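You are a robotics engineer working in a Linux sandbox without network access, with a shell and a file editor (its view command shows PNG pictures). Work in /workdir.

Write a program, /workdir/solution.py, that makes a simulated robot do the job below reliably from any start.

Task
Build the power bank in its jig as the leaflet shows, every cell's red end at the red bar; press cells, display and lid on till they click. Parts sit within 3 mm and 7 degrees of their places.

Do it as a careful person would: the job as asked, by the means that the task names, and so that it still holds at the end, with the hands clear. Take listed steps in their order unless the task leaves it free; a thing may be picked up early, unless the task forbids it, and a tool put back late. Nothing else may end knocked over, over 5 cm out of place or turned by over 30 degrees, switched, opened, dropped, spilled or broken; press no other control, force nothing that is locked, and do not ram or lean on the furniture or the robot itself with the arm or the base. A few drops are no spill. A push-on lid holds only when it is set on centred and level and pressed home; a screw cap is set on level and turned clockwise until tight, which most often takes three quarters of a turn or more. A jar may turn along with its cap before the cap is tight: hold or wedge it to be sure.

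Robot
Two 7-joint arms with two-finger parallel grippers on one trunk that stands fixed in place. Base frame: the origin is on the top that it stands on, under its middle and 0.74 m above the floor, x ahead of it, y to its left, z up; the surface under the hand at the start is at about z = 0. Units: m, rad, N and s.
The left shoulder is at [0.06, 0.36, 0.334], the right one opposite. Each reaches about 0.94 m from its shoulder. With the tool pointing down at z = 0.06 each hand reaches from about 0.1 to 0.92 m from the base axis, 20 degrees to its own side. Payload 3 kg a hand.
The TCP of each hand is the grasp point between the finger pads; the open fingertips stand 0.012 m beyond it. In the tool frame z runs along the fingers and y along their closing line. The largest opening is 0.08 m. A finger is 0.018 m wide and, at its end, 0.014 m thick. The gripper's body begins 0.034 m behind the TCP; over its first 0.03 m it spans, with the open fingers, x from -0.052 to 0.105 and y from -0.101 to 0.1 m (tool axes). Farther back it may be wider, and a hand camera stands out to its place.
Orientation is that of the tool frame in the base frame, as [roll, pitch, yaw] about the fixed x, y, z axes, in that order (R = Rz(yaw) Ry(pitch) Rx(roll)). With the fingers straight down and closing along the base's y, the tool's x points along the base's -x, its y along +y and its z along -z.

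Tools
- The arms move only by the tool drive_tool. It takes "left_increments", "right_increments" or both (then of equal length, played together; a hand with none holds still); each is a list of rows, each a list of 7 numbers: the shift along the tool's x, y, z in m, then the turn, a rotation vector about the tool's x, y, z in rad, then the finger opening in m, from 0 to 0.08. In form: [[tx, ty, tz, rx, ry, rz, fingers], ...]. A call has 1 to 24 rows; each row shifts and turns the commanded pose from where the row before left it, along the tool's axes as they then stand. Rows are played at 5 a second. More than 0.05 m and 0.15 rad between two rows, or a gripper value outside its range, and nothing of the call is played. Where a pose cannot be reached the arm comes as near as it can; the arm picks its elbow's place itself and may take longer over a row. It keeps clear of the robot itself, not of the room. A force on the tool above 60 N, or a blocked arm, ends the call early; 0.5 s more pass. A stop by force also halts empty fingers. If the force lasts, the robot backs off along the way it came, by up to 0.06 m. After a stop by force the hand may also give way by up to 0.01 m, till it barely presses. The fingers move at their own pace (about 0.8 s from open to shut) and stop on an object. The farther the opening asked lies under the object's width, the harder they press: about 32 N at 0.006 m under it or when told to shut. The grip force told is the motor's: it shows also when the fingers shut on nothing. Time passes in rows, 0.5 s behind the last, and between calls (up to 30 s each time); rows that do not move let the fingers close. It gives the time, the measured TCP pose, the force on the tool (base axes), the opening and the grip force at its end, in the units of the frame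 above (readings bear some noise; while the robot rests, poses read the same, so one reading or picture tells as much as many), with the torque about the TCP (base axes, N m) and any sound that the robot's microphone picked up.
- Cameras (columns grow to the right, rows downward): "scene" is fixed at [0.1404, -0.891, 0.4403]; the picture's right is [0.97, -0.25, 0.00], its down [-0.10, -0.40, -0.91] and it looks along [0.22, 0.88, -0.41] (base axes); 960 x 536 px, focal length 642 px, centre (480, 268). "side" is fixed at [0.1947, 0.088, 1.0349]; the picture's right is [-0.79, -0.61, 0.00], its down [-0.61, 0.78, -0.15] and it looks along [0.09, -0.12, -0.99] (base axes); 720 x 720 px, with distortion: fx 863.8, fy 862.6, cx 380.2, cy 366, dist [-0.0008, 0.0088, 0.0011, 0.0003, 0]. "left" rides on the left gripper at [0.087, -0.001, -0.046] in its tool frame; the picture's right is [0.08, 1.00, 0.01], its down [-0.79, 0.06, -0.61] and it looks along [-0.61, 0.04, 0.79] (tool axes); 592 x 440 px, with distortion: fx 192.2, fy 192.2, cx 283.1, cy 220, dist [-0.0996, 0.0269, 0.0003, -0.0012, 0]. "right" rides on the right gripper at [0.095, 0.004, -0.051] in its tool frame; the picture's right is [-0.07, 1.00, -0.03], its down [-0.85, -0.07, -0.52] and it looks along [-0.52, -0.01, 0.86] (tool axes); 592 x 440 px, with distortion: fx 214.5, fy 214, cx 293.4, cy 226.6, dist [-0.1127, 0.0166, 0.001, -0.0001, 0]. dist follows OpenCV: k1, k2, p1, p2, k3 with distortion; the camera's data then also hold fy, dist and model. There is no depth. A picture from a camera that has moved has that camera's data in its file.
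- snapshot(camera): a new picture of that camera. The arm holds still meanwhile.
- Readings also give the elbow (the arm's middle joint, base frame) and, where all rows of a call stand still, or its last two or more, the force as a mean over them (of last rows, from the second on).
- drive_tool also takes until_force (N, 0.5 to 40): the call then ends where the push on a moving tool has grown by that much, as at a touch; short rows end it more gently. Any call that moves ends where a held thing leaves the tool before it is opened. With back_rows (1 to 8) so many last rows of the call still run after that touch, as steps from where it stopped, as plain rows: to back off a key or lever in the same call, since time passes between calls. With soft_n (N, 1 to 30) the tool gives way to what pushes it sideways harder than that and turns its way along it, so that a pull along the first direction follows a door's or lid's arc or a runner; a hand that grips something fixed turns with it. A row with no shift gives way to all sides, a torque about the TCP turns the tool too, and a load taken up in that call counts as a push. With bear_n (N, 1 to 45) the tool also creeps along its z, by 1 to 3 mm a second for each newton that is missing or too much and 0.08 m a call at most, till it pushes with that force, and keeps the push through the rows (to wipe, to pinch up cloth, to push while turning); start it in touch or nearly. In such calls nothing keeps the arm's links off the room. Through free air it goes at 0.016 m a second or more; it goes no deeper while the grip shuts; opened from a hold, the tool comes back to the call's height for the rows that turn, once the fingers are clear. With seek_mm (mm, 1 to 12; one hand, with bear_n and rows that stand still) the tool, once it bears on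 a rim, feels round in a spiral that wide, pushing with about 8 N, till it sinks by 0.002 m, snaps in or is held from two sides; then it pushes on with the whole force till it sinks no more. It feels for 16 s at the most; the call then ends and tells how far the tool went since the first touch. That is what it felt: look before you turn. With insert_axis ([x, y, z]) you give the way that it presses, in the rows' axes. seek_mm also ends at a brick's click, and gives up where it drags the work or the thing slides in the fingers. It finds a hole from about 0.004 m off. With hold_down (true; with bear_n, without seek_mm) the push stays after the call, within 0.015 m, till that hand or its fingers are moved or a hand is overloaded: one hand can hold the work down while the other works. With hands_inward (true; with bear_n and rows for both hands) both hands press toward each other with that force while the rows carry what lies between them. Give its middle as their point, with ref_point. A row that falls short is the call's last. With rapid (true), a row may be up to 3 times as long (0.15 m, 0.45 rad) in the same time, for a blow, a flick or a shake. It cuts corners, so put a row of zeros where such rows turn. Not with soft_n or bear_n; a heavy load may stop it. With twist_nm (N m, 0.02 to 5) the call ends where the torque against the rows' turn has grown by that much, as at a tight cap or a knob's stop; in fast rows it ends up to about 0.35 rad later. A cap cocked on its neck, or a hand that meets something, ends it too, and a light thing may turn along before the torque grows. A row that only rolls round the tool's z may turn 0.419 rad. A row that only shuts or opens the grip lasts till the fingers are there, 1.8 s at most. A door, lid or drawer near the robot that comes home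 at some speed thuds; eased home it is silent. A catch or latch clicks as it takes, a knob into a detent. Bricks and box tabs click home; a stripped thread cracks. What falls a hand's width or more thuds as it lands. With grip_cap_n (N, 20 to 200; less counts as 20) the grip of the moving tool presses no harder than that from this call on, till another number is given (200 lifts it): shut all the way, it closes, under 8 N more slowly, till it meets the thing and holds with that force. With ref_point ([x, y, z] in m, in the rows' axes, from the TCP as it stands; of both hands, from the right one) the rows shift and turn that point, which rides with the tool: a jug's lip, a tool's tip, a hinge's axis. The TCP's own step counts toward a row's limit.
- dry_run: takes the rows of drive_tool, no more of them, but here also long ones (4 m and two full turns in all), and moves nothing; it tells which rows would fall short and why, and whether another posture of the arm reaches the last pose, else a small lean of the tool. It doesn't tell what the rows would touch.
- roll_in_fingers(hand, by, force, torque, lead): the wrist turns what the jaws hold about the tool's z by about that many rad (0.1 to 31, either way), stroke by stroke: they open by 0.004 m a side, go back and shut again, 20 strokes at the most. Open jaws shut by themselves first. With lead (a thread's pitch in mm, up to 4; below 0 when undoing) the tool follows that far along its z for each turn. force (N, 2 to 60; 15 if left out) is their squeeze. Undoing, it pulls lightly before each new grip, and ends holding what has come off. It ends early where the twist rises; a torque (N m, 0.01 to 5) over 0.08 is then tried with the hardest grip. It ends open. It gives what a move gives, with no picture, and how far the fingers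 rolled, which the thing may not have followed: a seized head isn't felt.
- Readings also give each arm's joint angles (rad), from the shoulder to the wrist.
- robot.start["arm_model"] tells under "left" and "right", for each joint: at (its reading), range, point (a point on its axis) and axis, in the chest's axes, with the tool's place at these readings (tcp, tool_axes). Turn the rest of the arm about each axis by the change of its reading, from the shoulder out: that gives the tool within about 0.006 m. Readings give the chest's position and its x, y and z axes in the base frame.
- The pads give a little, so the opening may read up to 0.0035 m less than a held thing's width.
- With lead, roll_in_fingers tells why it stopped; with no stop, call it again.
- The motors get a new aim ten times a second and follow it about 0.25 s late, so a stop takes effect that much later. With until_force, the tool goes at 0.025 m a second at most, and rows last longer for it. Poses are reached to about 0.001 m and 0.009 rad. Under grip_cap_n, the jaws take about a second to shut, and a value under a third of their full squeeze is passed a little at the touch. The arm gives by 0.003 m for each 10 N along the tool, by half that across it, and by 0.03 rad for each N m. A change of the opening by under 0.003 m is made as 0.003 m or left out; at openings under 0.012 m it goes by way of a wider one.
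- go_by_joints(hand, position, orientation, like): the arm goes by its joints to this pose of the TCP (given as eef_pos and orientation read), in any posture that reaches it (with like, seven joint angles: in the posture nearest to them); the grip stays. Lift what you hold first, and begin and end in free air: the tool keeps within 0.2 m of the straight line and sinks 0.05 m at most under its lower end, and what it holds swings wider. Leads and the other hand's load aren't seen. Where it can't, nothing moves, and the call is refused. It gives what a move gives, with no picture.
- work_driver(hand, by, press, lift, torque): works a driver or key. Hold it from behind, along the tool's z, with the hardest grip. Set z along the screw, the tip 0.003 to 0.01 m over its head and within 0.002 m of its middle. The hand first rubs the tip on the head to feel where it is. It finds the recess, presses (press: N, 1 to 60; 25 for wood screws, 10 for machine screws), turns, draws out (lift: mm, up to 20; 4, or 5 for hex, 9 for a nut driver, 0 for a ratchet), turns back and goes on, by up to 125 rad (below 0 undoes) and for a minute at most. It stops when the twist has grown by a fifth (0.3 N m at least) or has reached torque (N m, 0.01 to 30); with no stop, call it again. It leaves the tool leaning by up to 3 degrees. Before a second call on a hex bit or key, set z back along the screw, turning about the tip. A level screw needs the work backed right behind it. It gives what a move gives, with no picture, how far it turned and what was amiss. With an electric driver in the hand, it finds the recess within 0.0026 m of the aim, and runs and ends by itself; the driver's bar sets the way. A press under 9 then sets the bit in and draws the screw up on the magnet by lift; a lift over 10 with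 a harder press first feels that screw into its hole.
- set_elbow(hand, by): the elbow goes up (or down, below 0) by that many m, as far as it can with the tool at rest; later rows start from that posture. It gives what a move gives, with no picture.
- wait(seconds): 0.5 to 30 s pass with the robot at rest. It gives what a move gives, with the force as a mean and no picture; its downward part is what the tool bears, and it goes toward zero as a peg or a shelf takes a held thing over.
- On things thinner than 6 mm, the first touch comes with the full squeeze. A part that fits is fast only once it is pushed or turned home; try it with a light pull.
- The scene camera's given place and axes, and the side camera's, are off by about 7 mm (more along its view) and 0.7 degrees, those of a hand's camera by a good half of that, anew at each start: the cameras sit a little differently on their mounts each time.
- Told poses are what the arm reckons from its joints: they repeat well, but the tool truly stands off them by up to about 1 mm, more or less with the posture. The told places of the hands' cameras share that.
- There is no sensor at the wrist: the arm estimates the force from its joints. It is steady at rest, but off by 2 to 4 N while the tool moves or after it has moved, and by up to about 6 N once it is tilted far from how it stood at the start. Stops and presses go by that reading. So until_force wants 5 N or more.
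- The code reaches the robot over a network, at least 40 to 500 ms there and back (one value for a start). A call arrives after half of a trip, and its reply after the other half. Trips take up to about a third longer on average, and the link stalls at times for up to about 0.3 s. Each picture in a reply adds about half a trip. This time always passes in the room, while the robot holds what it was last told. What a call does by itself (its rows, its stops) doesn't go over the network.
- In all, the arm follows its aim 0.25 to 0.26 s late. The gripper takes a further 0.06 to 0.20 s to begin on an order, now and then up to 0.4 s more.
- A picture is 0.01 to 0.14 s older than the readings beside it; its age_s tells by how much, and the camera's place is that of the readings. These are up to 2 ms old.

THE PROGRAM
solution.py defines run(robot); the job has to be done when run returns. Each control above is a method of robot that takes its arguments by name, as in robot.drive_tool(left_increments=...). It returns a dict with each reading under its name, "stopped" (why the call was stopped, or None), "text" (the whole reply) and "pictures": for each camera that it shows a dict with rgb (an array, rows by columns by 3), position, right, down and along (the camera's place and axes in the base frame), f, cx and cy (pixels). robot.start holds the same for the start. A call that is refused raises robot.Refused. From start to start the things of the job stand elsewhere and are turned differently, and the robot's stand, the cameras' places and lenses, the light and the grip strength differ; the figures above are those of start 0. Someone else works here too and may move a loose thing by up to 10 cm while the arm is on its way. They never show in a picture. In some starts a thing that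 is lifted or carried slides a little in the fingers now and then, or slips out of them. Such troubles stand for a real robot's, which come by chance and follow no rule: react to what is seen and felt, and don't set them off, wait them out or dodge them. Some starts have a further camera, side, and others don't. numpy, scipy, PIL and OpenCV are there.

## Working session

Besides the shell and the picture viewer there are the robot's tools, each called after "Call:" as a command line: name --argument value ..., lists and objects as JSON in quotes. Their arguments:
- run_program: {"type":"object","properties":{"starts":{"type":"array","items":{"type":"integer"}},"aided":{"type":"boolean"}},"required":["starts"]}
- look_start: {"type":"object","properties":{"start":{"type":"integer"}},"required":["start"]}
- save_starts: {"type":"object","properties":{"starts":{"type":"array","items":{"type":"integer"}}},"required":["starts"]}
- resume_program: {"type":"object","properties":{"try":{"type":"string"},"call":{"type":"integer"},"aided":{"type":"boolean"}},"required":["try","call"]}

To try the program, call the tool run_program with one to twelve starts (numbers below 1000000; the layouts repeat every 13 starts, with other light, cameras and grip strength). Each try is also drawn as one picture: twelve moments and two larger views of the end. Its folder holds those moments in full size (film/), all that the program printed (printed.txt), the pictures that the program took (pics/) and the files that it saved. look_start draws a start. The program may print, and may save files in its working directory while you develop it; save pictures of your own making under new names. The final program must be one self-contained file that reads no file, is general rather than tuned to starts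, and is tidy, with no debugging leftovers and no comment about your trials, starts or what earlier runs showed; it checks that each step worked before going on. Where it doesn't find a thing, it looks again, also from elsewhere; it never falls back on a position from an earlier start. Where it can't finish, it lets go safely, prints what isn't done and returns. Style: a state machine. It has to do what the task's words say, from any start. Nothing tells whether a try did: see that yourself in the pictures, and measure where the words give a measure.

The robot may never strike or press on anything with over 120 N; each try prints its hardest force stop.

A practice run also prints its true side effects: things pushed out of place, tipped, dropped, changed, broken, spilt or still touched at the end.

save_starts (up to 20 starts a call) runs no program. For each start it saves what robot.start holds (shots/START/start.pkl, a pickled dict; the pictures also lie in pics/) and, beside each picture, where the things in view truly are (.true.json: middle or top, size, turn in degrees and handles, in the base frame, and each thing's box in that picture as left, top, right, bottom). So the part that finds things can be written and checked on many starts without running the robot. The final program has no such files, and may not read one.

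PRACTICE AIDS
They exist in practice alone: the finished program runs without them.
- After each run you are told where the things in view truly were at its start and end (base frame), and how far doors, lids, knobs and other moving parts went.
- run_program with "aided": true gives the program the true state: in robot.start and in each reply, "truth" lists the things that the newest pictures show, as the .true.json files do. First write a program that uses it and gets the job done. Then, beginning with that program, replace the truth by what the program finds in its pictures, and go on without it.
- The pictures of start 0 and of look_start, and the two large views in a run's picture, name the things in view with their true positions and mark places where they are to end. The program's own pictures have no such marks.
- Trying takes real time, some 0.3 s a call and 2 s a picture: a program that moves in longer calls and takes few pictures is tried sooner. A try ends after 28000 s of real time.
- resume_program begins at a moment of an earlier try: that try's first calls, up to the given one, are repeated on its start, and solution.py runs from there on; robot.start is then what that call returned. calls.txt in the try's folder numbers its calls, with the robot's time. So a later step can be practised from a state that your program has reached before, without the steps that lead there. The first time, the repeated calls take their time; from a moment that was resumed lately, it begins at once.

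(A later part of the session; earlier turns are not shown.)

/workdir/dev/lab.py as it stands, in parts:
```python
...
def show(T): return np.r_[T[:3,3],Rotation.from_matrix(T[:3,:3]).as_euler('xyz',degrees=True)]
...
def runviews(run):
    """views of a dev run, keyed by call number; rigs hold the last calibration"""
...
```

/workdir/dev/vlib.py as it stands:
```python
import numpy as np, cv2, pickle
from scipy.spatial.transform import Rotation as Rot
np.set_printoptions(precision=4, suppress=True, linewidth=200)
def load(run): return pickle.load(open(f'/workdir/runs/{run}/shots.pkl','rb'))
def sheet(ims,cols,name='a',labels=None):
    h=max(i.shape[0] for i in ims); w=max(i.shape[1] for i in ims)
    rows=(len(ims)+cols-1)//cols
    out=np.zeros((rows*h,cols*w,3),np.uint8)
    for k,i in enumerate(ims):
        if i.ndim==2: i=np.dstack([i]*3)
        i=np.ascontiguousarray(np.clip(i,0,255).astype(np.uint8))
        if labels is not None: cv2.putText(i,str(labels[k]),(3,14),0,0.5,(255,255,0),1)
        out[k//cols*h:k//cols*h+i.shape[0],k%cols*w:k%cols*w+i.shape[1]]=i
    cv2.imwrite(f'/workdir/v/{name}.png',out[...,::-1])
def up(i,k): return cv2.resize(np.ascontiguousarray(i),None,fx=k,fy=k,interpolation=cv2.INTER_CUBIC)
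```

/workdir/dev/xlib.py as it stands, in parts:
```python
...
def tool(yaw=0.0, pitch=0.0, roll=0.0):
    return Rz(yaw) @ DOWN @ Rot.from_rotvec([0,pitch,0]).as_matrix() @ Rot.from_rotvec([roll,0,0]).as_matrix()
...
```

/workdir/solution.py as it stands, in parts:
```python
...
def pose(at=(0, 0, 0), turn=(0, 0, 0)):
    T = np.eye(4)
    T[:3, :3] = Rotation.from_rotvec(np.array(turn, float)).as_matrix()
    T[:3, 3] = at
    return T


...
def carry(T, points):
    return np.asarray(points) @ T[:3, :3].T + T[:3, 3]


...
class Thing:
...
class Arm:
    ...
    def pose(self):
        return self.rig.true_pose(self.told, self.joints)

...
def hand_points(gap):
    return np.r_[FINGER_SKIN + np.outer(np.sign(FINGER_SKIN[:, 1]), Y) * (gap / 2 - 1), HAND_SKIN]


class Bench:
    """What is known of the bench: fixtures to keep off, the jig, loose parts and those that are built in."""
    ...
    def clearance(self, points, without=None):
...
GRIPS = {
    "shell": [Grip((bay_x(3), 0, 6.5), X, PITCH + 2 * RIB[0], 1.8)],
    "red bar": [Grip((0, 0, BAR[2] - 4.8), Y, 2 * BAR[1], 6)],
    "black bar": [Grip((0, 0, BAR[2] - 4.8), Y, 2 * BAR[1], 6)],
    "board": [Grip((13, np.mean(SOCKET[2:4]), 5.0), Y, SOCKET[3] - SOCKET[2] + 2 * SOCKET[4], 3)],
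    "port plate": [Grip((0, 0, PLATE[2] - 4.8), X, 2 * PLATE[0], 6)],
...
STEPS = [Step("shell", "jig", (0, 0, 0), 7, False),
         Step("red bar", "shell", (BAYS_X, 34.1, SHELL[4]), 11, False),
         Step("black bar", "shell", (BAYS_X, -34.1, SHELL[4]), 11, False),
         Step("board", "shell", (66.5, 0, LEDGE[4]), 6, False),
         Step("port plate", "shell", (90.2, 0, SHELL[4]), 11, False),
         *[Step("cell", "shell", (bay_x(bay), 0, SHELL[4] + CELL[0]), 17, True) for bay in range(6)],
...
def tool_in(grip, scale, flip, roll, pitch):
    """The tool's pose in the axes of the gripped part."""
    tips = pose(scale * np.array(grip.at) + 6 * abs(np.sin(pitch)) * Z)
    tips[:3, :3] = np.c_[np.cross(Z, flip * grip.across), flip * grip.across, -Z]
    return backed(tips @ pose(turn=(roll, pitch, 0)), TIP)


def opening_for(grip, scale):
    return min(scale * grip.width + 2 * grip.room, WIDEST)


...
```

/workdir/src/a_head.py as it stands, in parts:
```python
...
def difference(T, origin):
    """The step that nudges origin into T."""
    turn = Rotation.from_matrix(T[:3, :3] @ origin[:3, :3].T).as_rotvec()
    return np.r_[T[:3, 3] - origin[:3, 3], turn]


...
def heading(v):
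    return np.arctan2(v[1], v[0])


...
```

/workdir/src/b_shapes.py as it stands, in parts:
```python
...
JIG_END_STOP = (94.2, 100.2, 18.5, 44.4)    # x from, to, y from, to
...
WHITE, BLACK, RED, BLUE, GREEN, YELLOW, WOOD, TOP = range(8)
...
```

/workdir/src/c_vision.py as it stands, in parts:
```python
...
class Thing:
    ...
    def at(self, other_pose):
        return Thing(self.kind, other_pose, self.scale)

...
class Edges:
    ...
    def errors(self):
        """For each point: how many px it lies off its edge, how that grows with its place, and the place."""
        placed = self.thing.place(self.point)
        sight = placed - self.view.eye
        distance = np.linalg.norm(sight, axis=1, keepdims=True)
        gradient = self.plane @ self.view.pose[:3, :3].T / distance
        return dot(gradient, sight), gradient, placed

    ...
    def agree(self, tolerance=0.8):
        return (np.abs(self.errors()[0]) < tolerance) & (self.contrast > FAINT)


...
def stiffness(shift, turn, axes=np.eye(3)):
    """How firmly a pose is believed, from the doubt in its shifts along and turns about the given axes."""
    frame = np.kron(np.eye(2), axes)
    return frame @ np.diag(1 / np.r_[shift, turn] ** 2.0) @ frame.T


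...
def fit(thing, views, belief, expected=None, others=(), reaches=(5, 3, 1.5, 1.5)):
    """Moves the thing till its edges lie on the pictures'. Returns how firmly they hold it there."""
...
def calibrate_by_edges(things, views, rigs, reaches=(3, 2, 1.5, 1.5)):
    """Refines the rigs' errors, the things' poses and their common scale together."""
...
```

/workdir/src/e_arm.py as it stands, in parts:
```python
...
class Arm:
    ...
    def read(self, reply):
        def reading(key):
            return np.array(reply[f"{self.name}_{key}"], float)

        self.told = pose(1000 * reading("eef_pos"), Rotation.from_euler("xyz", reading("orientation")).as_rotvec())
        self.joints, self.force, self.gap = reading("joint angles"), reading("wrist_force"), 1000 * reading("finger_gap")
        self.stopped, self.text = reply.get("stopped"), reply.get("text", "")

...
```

View /workdir/v/a.png

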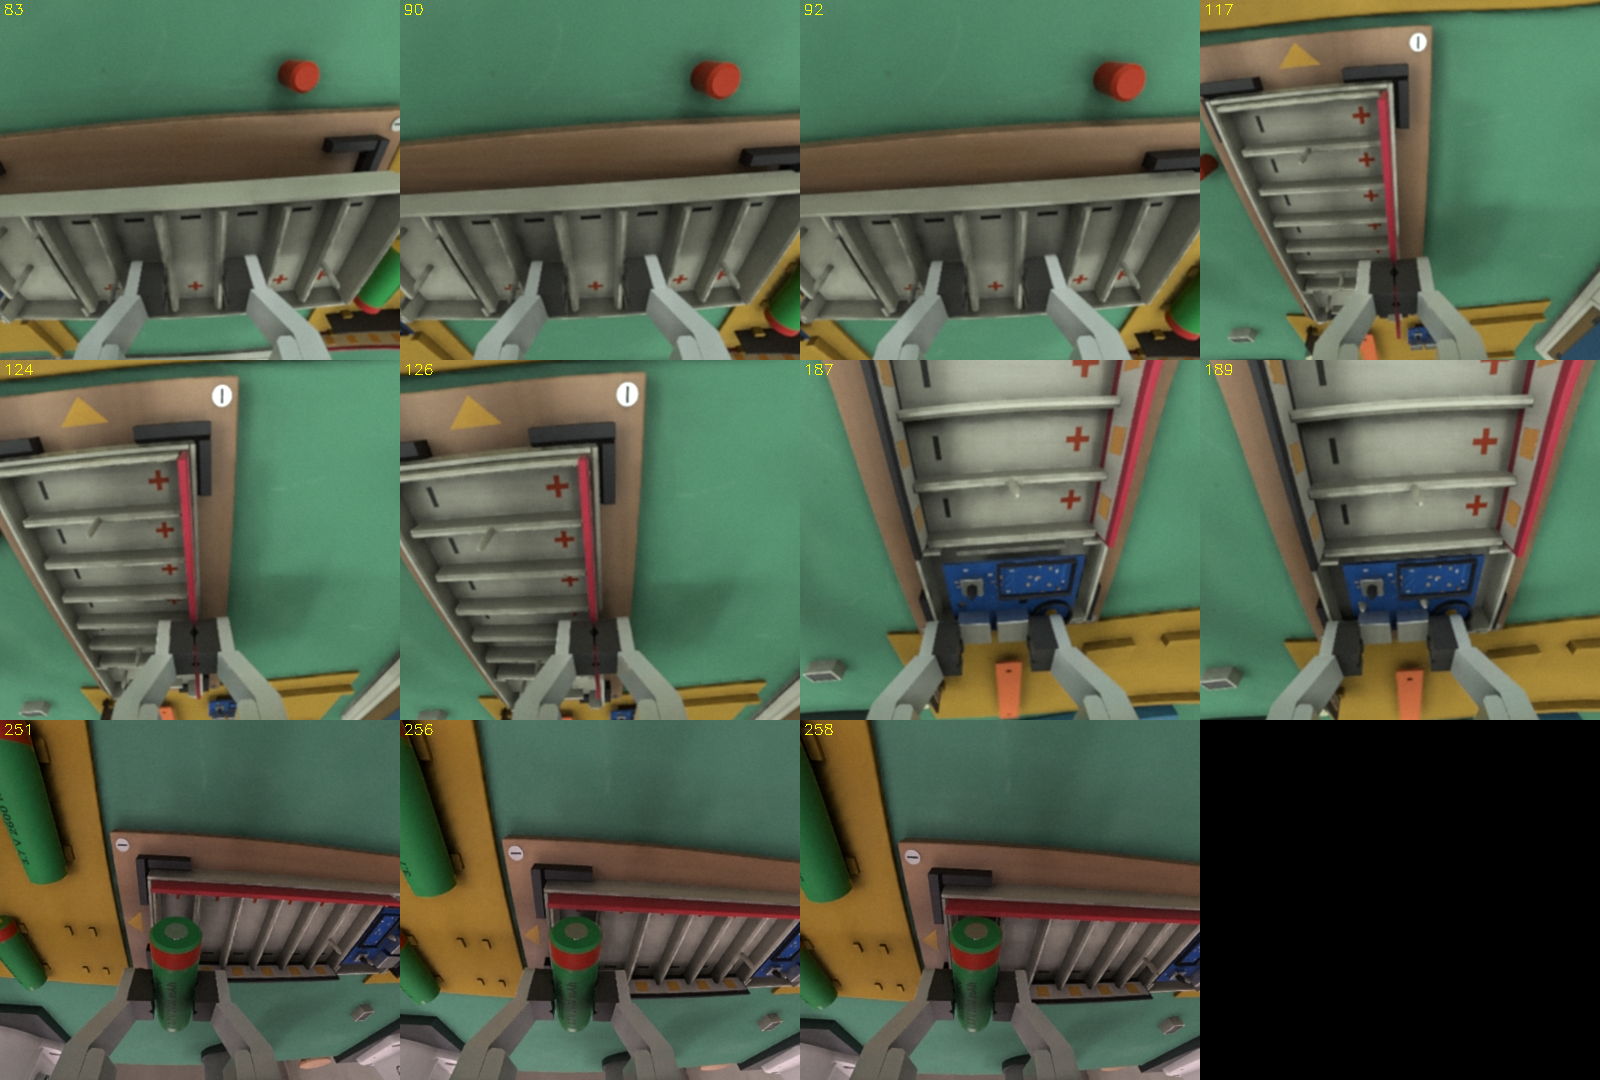

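```bash
cd /workdir && cat > dev/t9.py <<'E'
exec(open('lab.py').read())
V,rigs=runviews('011')
def report(jig,shell,ns):
    out=[]
    for n in ns:
        v=V[n]; row=[]
        oth=[t for t in v.things if t.kind not in('jig','shell') and not (v.s['hold'] is not None and t is v.part)]
        if v.s['hold'] is not None: oth.append(v.part.at(v.tool@v.s['hold']))
        for t,o in((jig,shell),(shell,jig)):
            a=t.at(t.pose); fit(a,[v],stiffness((1,1,.001),(1e-5,1e-5,.01)),others=oth+[o],reaches=(2,1.5,1.5)); d=difference(a.pose,t.pose)
            row+=[*(d[:3]@v.tool[:3,:3])[:2],d[5]*100]
        out.append(row); print(n,v.s['hand'][0],v.s['state'][:3],f'z {v.eye[2]:.0f} yaw {heading(-v.tool[:3,0]):.1f}',np.array(row))
    print('rms',np.sqrt((np.array(out)**2).mean(0)))
jig=V[104].things[0]; shell=[t for t in V[104].things if t.kind=='shell'][0]
ns=[96,99,117,130,133,151,164,167,183,193,196,215,228,231,251,262,274,277,294,319,322]
report(jig,shell,ns)
for h in rigs: print(h,rigs[h].error[:3],rigs[h].error[3:]*1000)
E
cd dev && python t9.py
```

```text
96 l che z 92 yaw -0.0 [-0.38 -0.05 -0.01 -0.01 -0.03 -0.  ]
99 l che z 145 yaw -0.0 [ 0.03 -0.01  0.02  0.01  0.02  0.  ]
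117 l bri z 101 yaw -1.6 [-0.27  0.32  0.11  0.12  0.28 -0.1 ]
130 l che z 98 yaw -1.6 [-0.49  0.35  0.08  0.29  0.86 -0.25]
133 l che z 143 yaw -1.6 [-0.31  0.47  0.09  0.13  0.9  -0.3 ]
151 l bri z 100 yaw -1.6 [-0.01 -0.15 -0.2   0.73  0.46 -0.28]
164 l che z 93 yaw -1.6 [-0.31 -0.11 -0.06  0.38  0.32 -0.5 ]
167 l che z 139 yaw -1.6 [-0.06 -0.    0.    0.21  0.36 -0.44]
183 l bri z 94 yaw -1.6 [-1.09  0.1   0.03  0.23  0.49 -0.41]
193 l che z 95 yaw -1.6 [-1.04  0.02 -0.01 -0.3  -0.11 -0.75]
196 l che z 140 yaw -1.6 [-0.37  0.13 -0.   -0.49  0.09 -0.74]
215 l bri z 103 yaw 3.1 [ 0.13  0.21 -0.21  0.39  0.82 -0.67]
228 l che z 97 yaw 3.1 [-0.1   0.16 -0.19  0.03  0.5  -0.27]
231 l che z 139 yaw 3.1 [ 0.22  0.28  0.03  0.24  0.4  -0.67]
251 r bri z 92 yaw 3.1 [-0.33  0.21 -0.07  0.03 -0.17 -0.82]
262 r pre z 99 yaw 3.1 [ 0.03  0.25 -0.05  0.69  0.3  -0.75]
274 r che z 104 yaw 3.1 [-0.22  0.21 -0.01  0.7   0.68 -0.38]
277 r che z 141 yaw 3.1 [-0.19  0.2  -0.01  0.23  0.58 -0.27]
294 r bri z 90 yaw 3.1 [-0.21  0.12  0.11  0.44  0.98 -0.44]
319 r che z 102 yaw 3.1 [ 0.01  0.25  0.04  0.92  0.46 -0.37]
322 r che z 139 yaw 3.1 [ 0.11  0.09  0.04  0.59  0.01 -0.25]
rms [0.4  0.21 0.09 0.43 0.51 0.48]
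right [1.12 0.03 9.95] [ 4.74 -0.68  4.65  0.71 -0.16  0.42  0.2  -0.27 -0.4   0.02]
left [-1.41 -1.1   1.31] [-4.28  2.05  9.52 -0.8  -0.57 -0.47  0.06  0.76  1.37 -0.01]
```

```bash
cd /workdir && cat > dev/t10.py <<'E'
exec(open('lab.py').read())
V,rigs=runviews('011')
def oth(v,t):
    o=[x for x in v.things if x.kind!=t.kind and not (v.s['hold'] is not None and x is v.part)]
    if v.s['hold'] is not None: o.append(v.part.at(v.tool@v.s['hold']))
    return o
jig=V[104].things[0]
ns=[n for n in V.S if n>80 and V.S[n]['state'] in('bring','check','press')]
sur=[n for n in V.S if n<=66]
_E=Edges
class Edges(_E):
    def __init__(s,t,v,r,o=()): _E.__init__(s,t,v,r,oth(v,t))
def rep():
    out=[]
    for n in ns:
        v=V[n]; a=jig.at(jig.pose); fit(a,[v],stiffness((1,1,.001),(1e-5,1e-5,.01)),reaches=(2,1.5,1.5)); d=difference(a.pose,jig.pose); out.append([*(d[:3]@v.tool[:3,:3])[:2],d[5]*100])
    out=np.array(out); print('mean',out.mean(0),'sd',out.std(0),'max',np.abs(out).max(0),show(jig.pose),jig.scale)
    for h in rigs: print('  ',h,rigs[h].error[:3],rigs[h].error[3:]*1000)
    # residual by edge class
    for name,vs in(('far',sur),('near',ns)):
        R={}
        for n in vs:
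            e=Edges(jig,V[n],1.5); err=e.errors()[0]; ok=e.agree(1.2); p=np.abs(e.point)
            for i in np.flatnonzero(ok):
                k='screw' if e.colour[i]==WHITE else 'plate' if e.colour[i]==RED else ('x%.0f'%p[i,0] if p[i,0] in JIG_END_STOP else 'y%.0f'%p[i,1])+('t' if p[i,2]>1 else 'b')
                R.setdefault(k,[]).append(err[i])
        print('  ',name,{k:(len(x),round(float(np.mean(x)),2),round(float(np.std(x)),2)) for k,x in sorted(R.items())})
rep()
calibrate_by_edges([jig],[V[n] for n in ns+sur],list(rigs.values()),reaches=(2,1.5,1.5,1.5,1.5))
rep()
calibrate_by_edges([jig],[V[n] for n in ns],list(rigs.values()),reaches=(2,1.5,1.5,1.5,1.5))
rep()
E
cd dev && python t10.py; grep -n "shell" ../shots/4/pics/*scene.true.json | head -2; python - <<'E'
import json,glob
for f in glob.glob('/workdir/shots/4/**/*.true.json',recursive=True)[:1]:
    d=json.load(open(f)); d=d['things'] if isinstance(d,dict) and 'things' in d else d
    for t in d:
        if t['name'] in('power bank shell','power bank lid','power button'): print(t)
E
```

```text
mean [-0.19  0.14 -0.02] sd [0.28 0.23 0.08] max [1.09 0.73 0.25] [302.7   10.44  -1.78  -0.13   0.04 -90.96] 1.057666558488572
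   right [1.12 0.03 9.95] [ 4.74 -0.68  4.65  0.71 -0.16  0.42  0.2  -0.27 -0.4   0.02]
   left [-1.41 -1.1   1.31] [-4.28  2.05  9.52 -0.8  -0.57 -0.47  0.06  0.76  1.37 -0.01]
   far {'plate': (2246, 0.05, 0.19), 'screw': (1048, -0.13, 0.43), 'x100b': (144, -0.1, 0.32), 'x100t': (520, -0.12, 0.27), 'x94b': (446, -0.1, 0.28), 'y38b': (384, -0.19, 0.23), 'y44b': (165, -0.1, 0.19), 'y44t': (393, -0.08, 0.2)}
   near {'plate': (1499, 0.05, 0.38), 'screw': (791, 0.1, 0.57), 'x100b': (45, 0.44, 0.42), 'x100t': (335, -0.14, 0.51), 'x94b': (16, 0.02, 0.58), 'y38b': (18, -0.71, 0.23), 'y44b': (184, 0.23, 0.35), 'y44t': (211, -0.2, 0.38)}
mean [-0.03  0.04 -0.01] sd [0.19 0.18 0.08] max [0.63 0.44 0.25] [303.    10.22  -1.43  -0.12  -0.   -90.95] 1.0581416674695718
   right [ 1.04 -0.22  9.77] [ 3.6  -0.44  3.77  0.67 -0.39 -0.01 -0.07 -0.06 -0.07  0.  ]
   left [-1.35 -1.13  1.04] [-4.58  1.72  9.18 -0.71 -0.66 -0.77 -0.07  0.47  1.35 -0.02]
   far {'plate': (2246, 0.07, 0.2), 'screw': (1055, -0.15, 0.42), 'x100b': (144, -0.13, 0.24), 'x100t': (520, -0.08, 0.2), 'x94b': (447, -0.13, 0.2), 'y38b': (384, -0.21, 0.2), 'y44b': (165, -0.11, 0.17), 'y44t': (393, -0.05, 0.16)}
   near {'plate': (1503, 0.12, 0.35), 'screw': (925, 0.13, 0.49), 'x100b': (48, -0.21, 0.43), 'x100t': (375, -0.18, 0.34), 'x94b': (20, -0.06, 0.42), 'y38b': (29, -0.17, 0.84), 'y44b': (183, -0.08, 0.26), 'y44t': (216, -0.16, 0.33)}
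mean [ 0.01 -0.01 -0.01] sd [0.15 0.15 0.09] max [0.41 0.35 0.3 ] [303.47  10.09  -1.17  -0.19  -0.04 -90.92] 1.0593506852186358
   right [ 1.23 -0.82  9.11] [ 4.26 -0.82  3.63  1.14  0.16  0.27  0.4   0.2  -0.2  -0.01]
   left [-1.13 -0.88  0.68] [-2.57  0.03  8.69 -1.39 -0.37 -0.77 -0.61  0.14  0.63 -0.03]
   far {'plate': (2248, 0.18, 0.43), 'screw': (1095, -0.18, 0.44), 'x100b': (144, -0.15, 0.23), 'x100t': (520, 0.12, 0.26), 'x94b': (446, -0.32, 0.24), 'y38b': (384, -0.29, 0.3), 'y44b': (165, -0.06, 0.45), 'y44t': (393, 0.04, 0.32)}
   near {'plate': (1520, 0.14, 0.34), 'screw': (950, 0.1, 0.45), 'x100b': (48, -0.16, 0.39), 'x100t': (390, -0.08, 0.31), 'x94b': (30, -0.18, 0.5), 'y38b': (25, 0.59, 0.64), 'y44b': (183, -0.14, 0.25), 'y44t': (222, -0.15, 0.31)}
1:{"time_s": 0.0, "things": [{"name": "power bank shell", "centre": [0.461, -0.002, 0.002], "size": [0.198, 0.08, 0.024], "yaw": -88.0, "tilt": 0, "foot_top_z": [-0.01, 0.014], "box": [366, 294, 474, 361]}, {"name": "red contact bar", "centre": [0.491, 0.217, 0.003], "size": [0.142, 0.003, 0.018], "yaw": -91.0, "tilt": 0, "foot_top_z": [-0.006, 0.012], "box": [279, 352, 353, 419]}, {"name": "black contact bar", "centre": [0.449, 0.218, 0.003], "size": [0.142, 0.003, 0.018], "yaw": -91.0, "tilt": 0, "foot_top_z": [-0.006, 0.012], "box": [314, 358, 384, 427]}, {"name": "power bank board", "centre": [0.375, -0.154, 0.007], "size": [0.042, 0.055, 0.011], "yaw": -91.0, "tilt": 0, "foot_top_z": [0.002, 0.012], "box": [495, 286, 537, 302]}, {"name": "port plate", "centre": [0.238, -0.165, 0.005], "size": [0.003, 0.062, 0.022], "yaw": -1.0, "tilt": 0, "foot_top_z": [-0.006, 0.016], "box": [600, 290, 611, 317]}, {"name": "cell strap", "centre": [0.298, -0.2, 0.003], "size": [0.118, 0.019, 0.002], "yaw": -91.0, "tilt": 0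, "foot_top_z": [0.002, 0.004], "box": [556, 280, 586, 306]}, {"name": "lamp reflector", "centre": [0.218, -0.211, 0.0], "size": [0.016, 0.016, 0.011], "yaw": -79.0, "tilt": 0, "foot_top_z": [-0.006, 0.005], "box": [619, 293, 629, 303]}, {"name": "power button", "centre": [0.23, 0.073, -0.003], "size": [0.012, 0.012, 0.014], "yaw": 102.0, "tilt": 0, "foot_top_z": [-0.01, 0.004], "box": [569, 366, 579, 381]}, {"name": "round cell", "centre": [0.427, 0.36, 0.0], "size": [0.019, 0.069, 0.019], "yaw": -126.0, "tilt": 9, "foot_top_z": [-0.012, 0.011], "box": [272, 437, 316, 491]}, {"name": "round cell", "centre": [0.375, 0.22, 0.004], "size": [0.019, 0.069, 0.019], "yaw": -91.0, "tilt": 4, "foot_top_z": [-0.006, 0.014], "box": [379, 387, 443, 417]}, {"name": "round cell", "centre": [0.374, 0.165, 0.004], "size": [0.019, 0.069, 0.019], "yaw": -91.0, "tilt": 4, "foot_top_z": [-0.006, 0.014], "box": [402, 367, 463, 394]}, {"name": "round cell", "centre": [0.277, 0.347, -0.001], "size": [0.019, 0.069, 0.019], "yaw": -131.0, "tilt": 36, "foot_top_z": [-0.014, 0.013], "box": [422, 462, 476, 523]}, {"name": "round cell", "centre": [0.27, 0.221, 0.004], "size": [0.019, 0.069, 0.019], "yaw": -91.0, "tilt": 4, "foot_top_z": [-0.006, 0.014], "box": [469, 405, 538, 437]}, {"name": "round cell", "centre": [0.269, 0.167, 0.004], "size": [0.019, 0.069, 0.019], "yaw": -91.0, "tilt": 4, "foot_top_z": [-0.006, 0.014], "box": [488, 383, 552, 412]}, {"name": "charge display", "centre": [0.144, -0.16, -0.005], "size": [0.015, 0.027, 0.011], "yaw": 96.0, "tilt": 0, "foot_top_z": [-0.01, 0.001]}, {"name": "power bank lid", "centre": [0.388, -0.332, 0.008], "size": [0.198, 0.08, 0.031], "yaw": 13.0, "tilt": 2, "foot_top_z": [-0.01, 0.025], "box": [481, 250, 597, 278]}]}
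{'name': 'power bank shell', 'centre': [0.461, -0.002, 0.002], 'size': [0.198, 0.08, 0.024], 'yaw': -88.0, 'tilt': 0, 'foot_top_z': [-0.01, 0.014], 'box': [286, 226, 434, 297]}
{'name': 'power button', 'centre': [0.23, 0.073, -0.003], 'size': [0.012, 0.012, 0.014], 'yaw': 102.0, 'tilt': 0, 'foot_top_z': [-0.01, 0.004], 'box': [311, 422, 320, 432]}
{'name': 'power bank lid', 'centre': [0.388, -0.332, 0.008], 'size': [0.198, 0.08, 0.031], 'yaw': 13.0, 'tilt': 2, 'foot_top_z': [-0.01, 0.025], 'box': [548, 222, 659, 370]}
```

```bash
cd /workdir && ls -l --time-style=full-iso runs/005_start*/printed.txt runs/005_start*/solution.py | awk '{print $7,$9}' | sort | head -30; cat > dev/t9.py <<'E'
exec(open('lab.py').read())
d=pickle.load(open('../runs/011_start4/state277.pkl','rb'))
b=Bench([]); b.level,b.scale,b.jig=d['level'],d['scale'],Thing(*d['jig'])
for k in('fixtures','loose','built'): setattr(b,k,[Thing(*t) for t in d[k]])
g=GRIPS['cell'][0]
for c in b.loose:
    if c.kind=='cell':
        print(show(c.pose),[round(b.clearance(carry(c.pose@tool_in(g,b.scale,f,0,0),hand_points(opening_for(g,b.scale))),c),1) for f in(1,-1)])
seat=b.built[0].pose@pose(b.scale*np.array(STEPS[6].at))
for dz in range(0,18,2): print(dz,b.clearance(carry(seat@tool_in(g,b.scale,1,0,0),hand_points(b.scale*g.width+2))+dz*Z))
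E
cd dev && python t9.py
```

```text
21:52:58.113568152 runs/005_start7/solution.py
21:52:58.399635396 runs/005_start7/printed.txt
21:52:59.031777218 runs/005_start10/solution.py
21:52:59.317232313 runs/005_start10/printed.txt
21:53:00.381425109 runs/005_start9/solution.py
21:53:00.623709500 runs/005_start3/solution.py
21:53:00.669044448 runs/005_start9/printed.txt
21:53:00.905097079 runs/005_start3/printed.txt
21:53:13.844123860 runs/005_start6/solution.py
21:53:14.150699217 runs/005_start6/printed.txt
21:53:14.451690305 runs/005_start8/solution.py
21:53:14.724440342 runs/005_start8/printed.txt
21:53:18.254169781 runs/005_start12/solution.py
21:53:18.579747267 runs/005_start12/printed.txt
21:53:20.090234247 runs/005_start1/solution.py
21:53:20.395542022 runs/005_start1/printed.txt
21:53:29.988168446 runs/005_start11/solution.py
21:53:30.712090575 runs/005_start0/solution.py
21:53:31.019420943 runs/005_start0/printed.txt
21:53:33.827745738 runs/005_start2/solution.py
21:53:35.317569931 runs/005_start11/printed.txt
21:53:36.525129167 runs/005_start5/solution.py
21:53:42.017570251 runs/005_start5/printed.txt
21:54:24.177572267 runs/005_start2/printed.txt
[374.13 164.94   3.49   0.28  -3.17 -91.12] [np.float64(14.6), np.float64(14.6)]
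[374.96 219.41   3.87  -0.05  -0.26 -91.04] [np.float64(15.0), np.float64(15.0)]
[269.9  221.38   3.64   0.15   4.56 -91.09] [np.float64(14.6), np.float64(-0.2)]
[ 277.73  346.77   -0.39    0.3     2.21 -130.35] [np.float64(10.8), np.float64(10.8)]
[ 427.66  359.47   -0.3     0.15   -1.68 -126.57] [np.float64(11.1), np.float64(11.1)]
0 -0.2557168527316309
2 -0.25746636065101586
4 -0.23563977123532015
6 -0.26013625502001625
8 -0.23844288034361955
10 -0.26274965052052596
12 -0.25145580017541413
14 -0.25502002055824147
16 -0.2644687200071517
```

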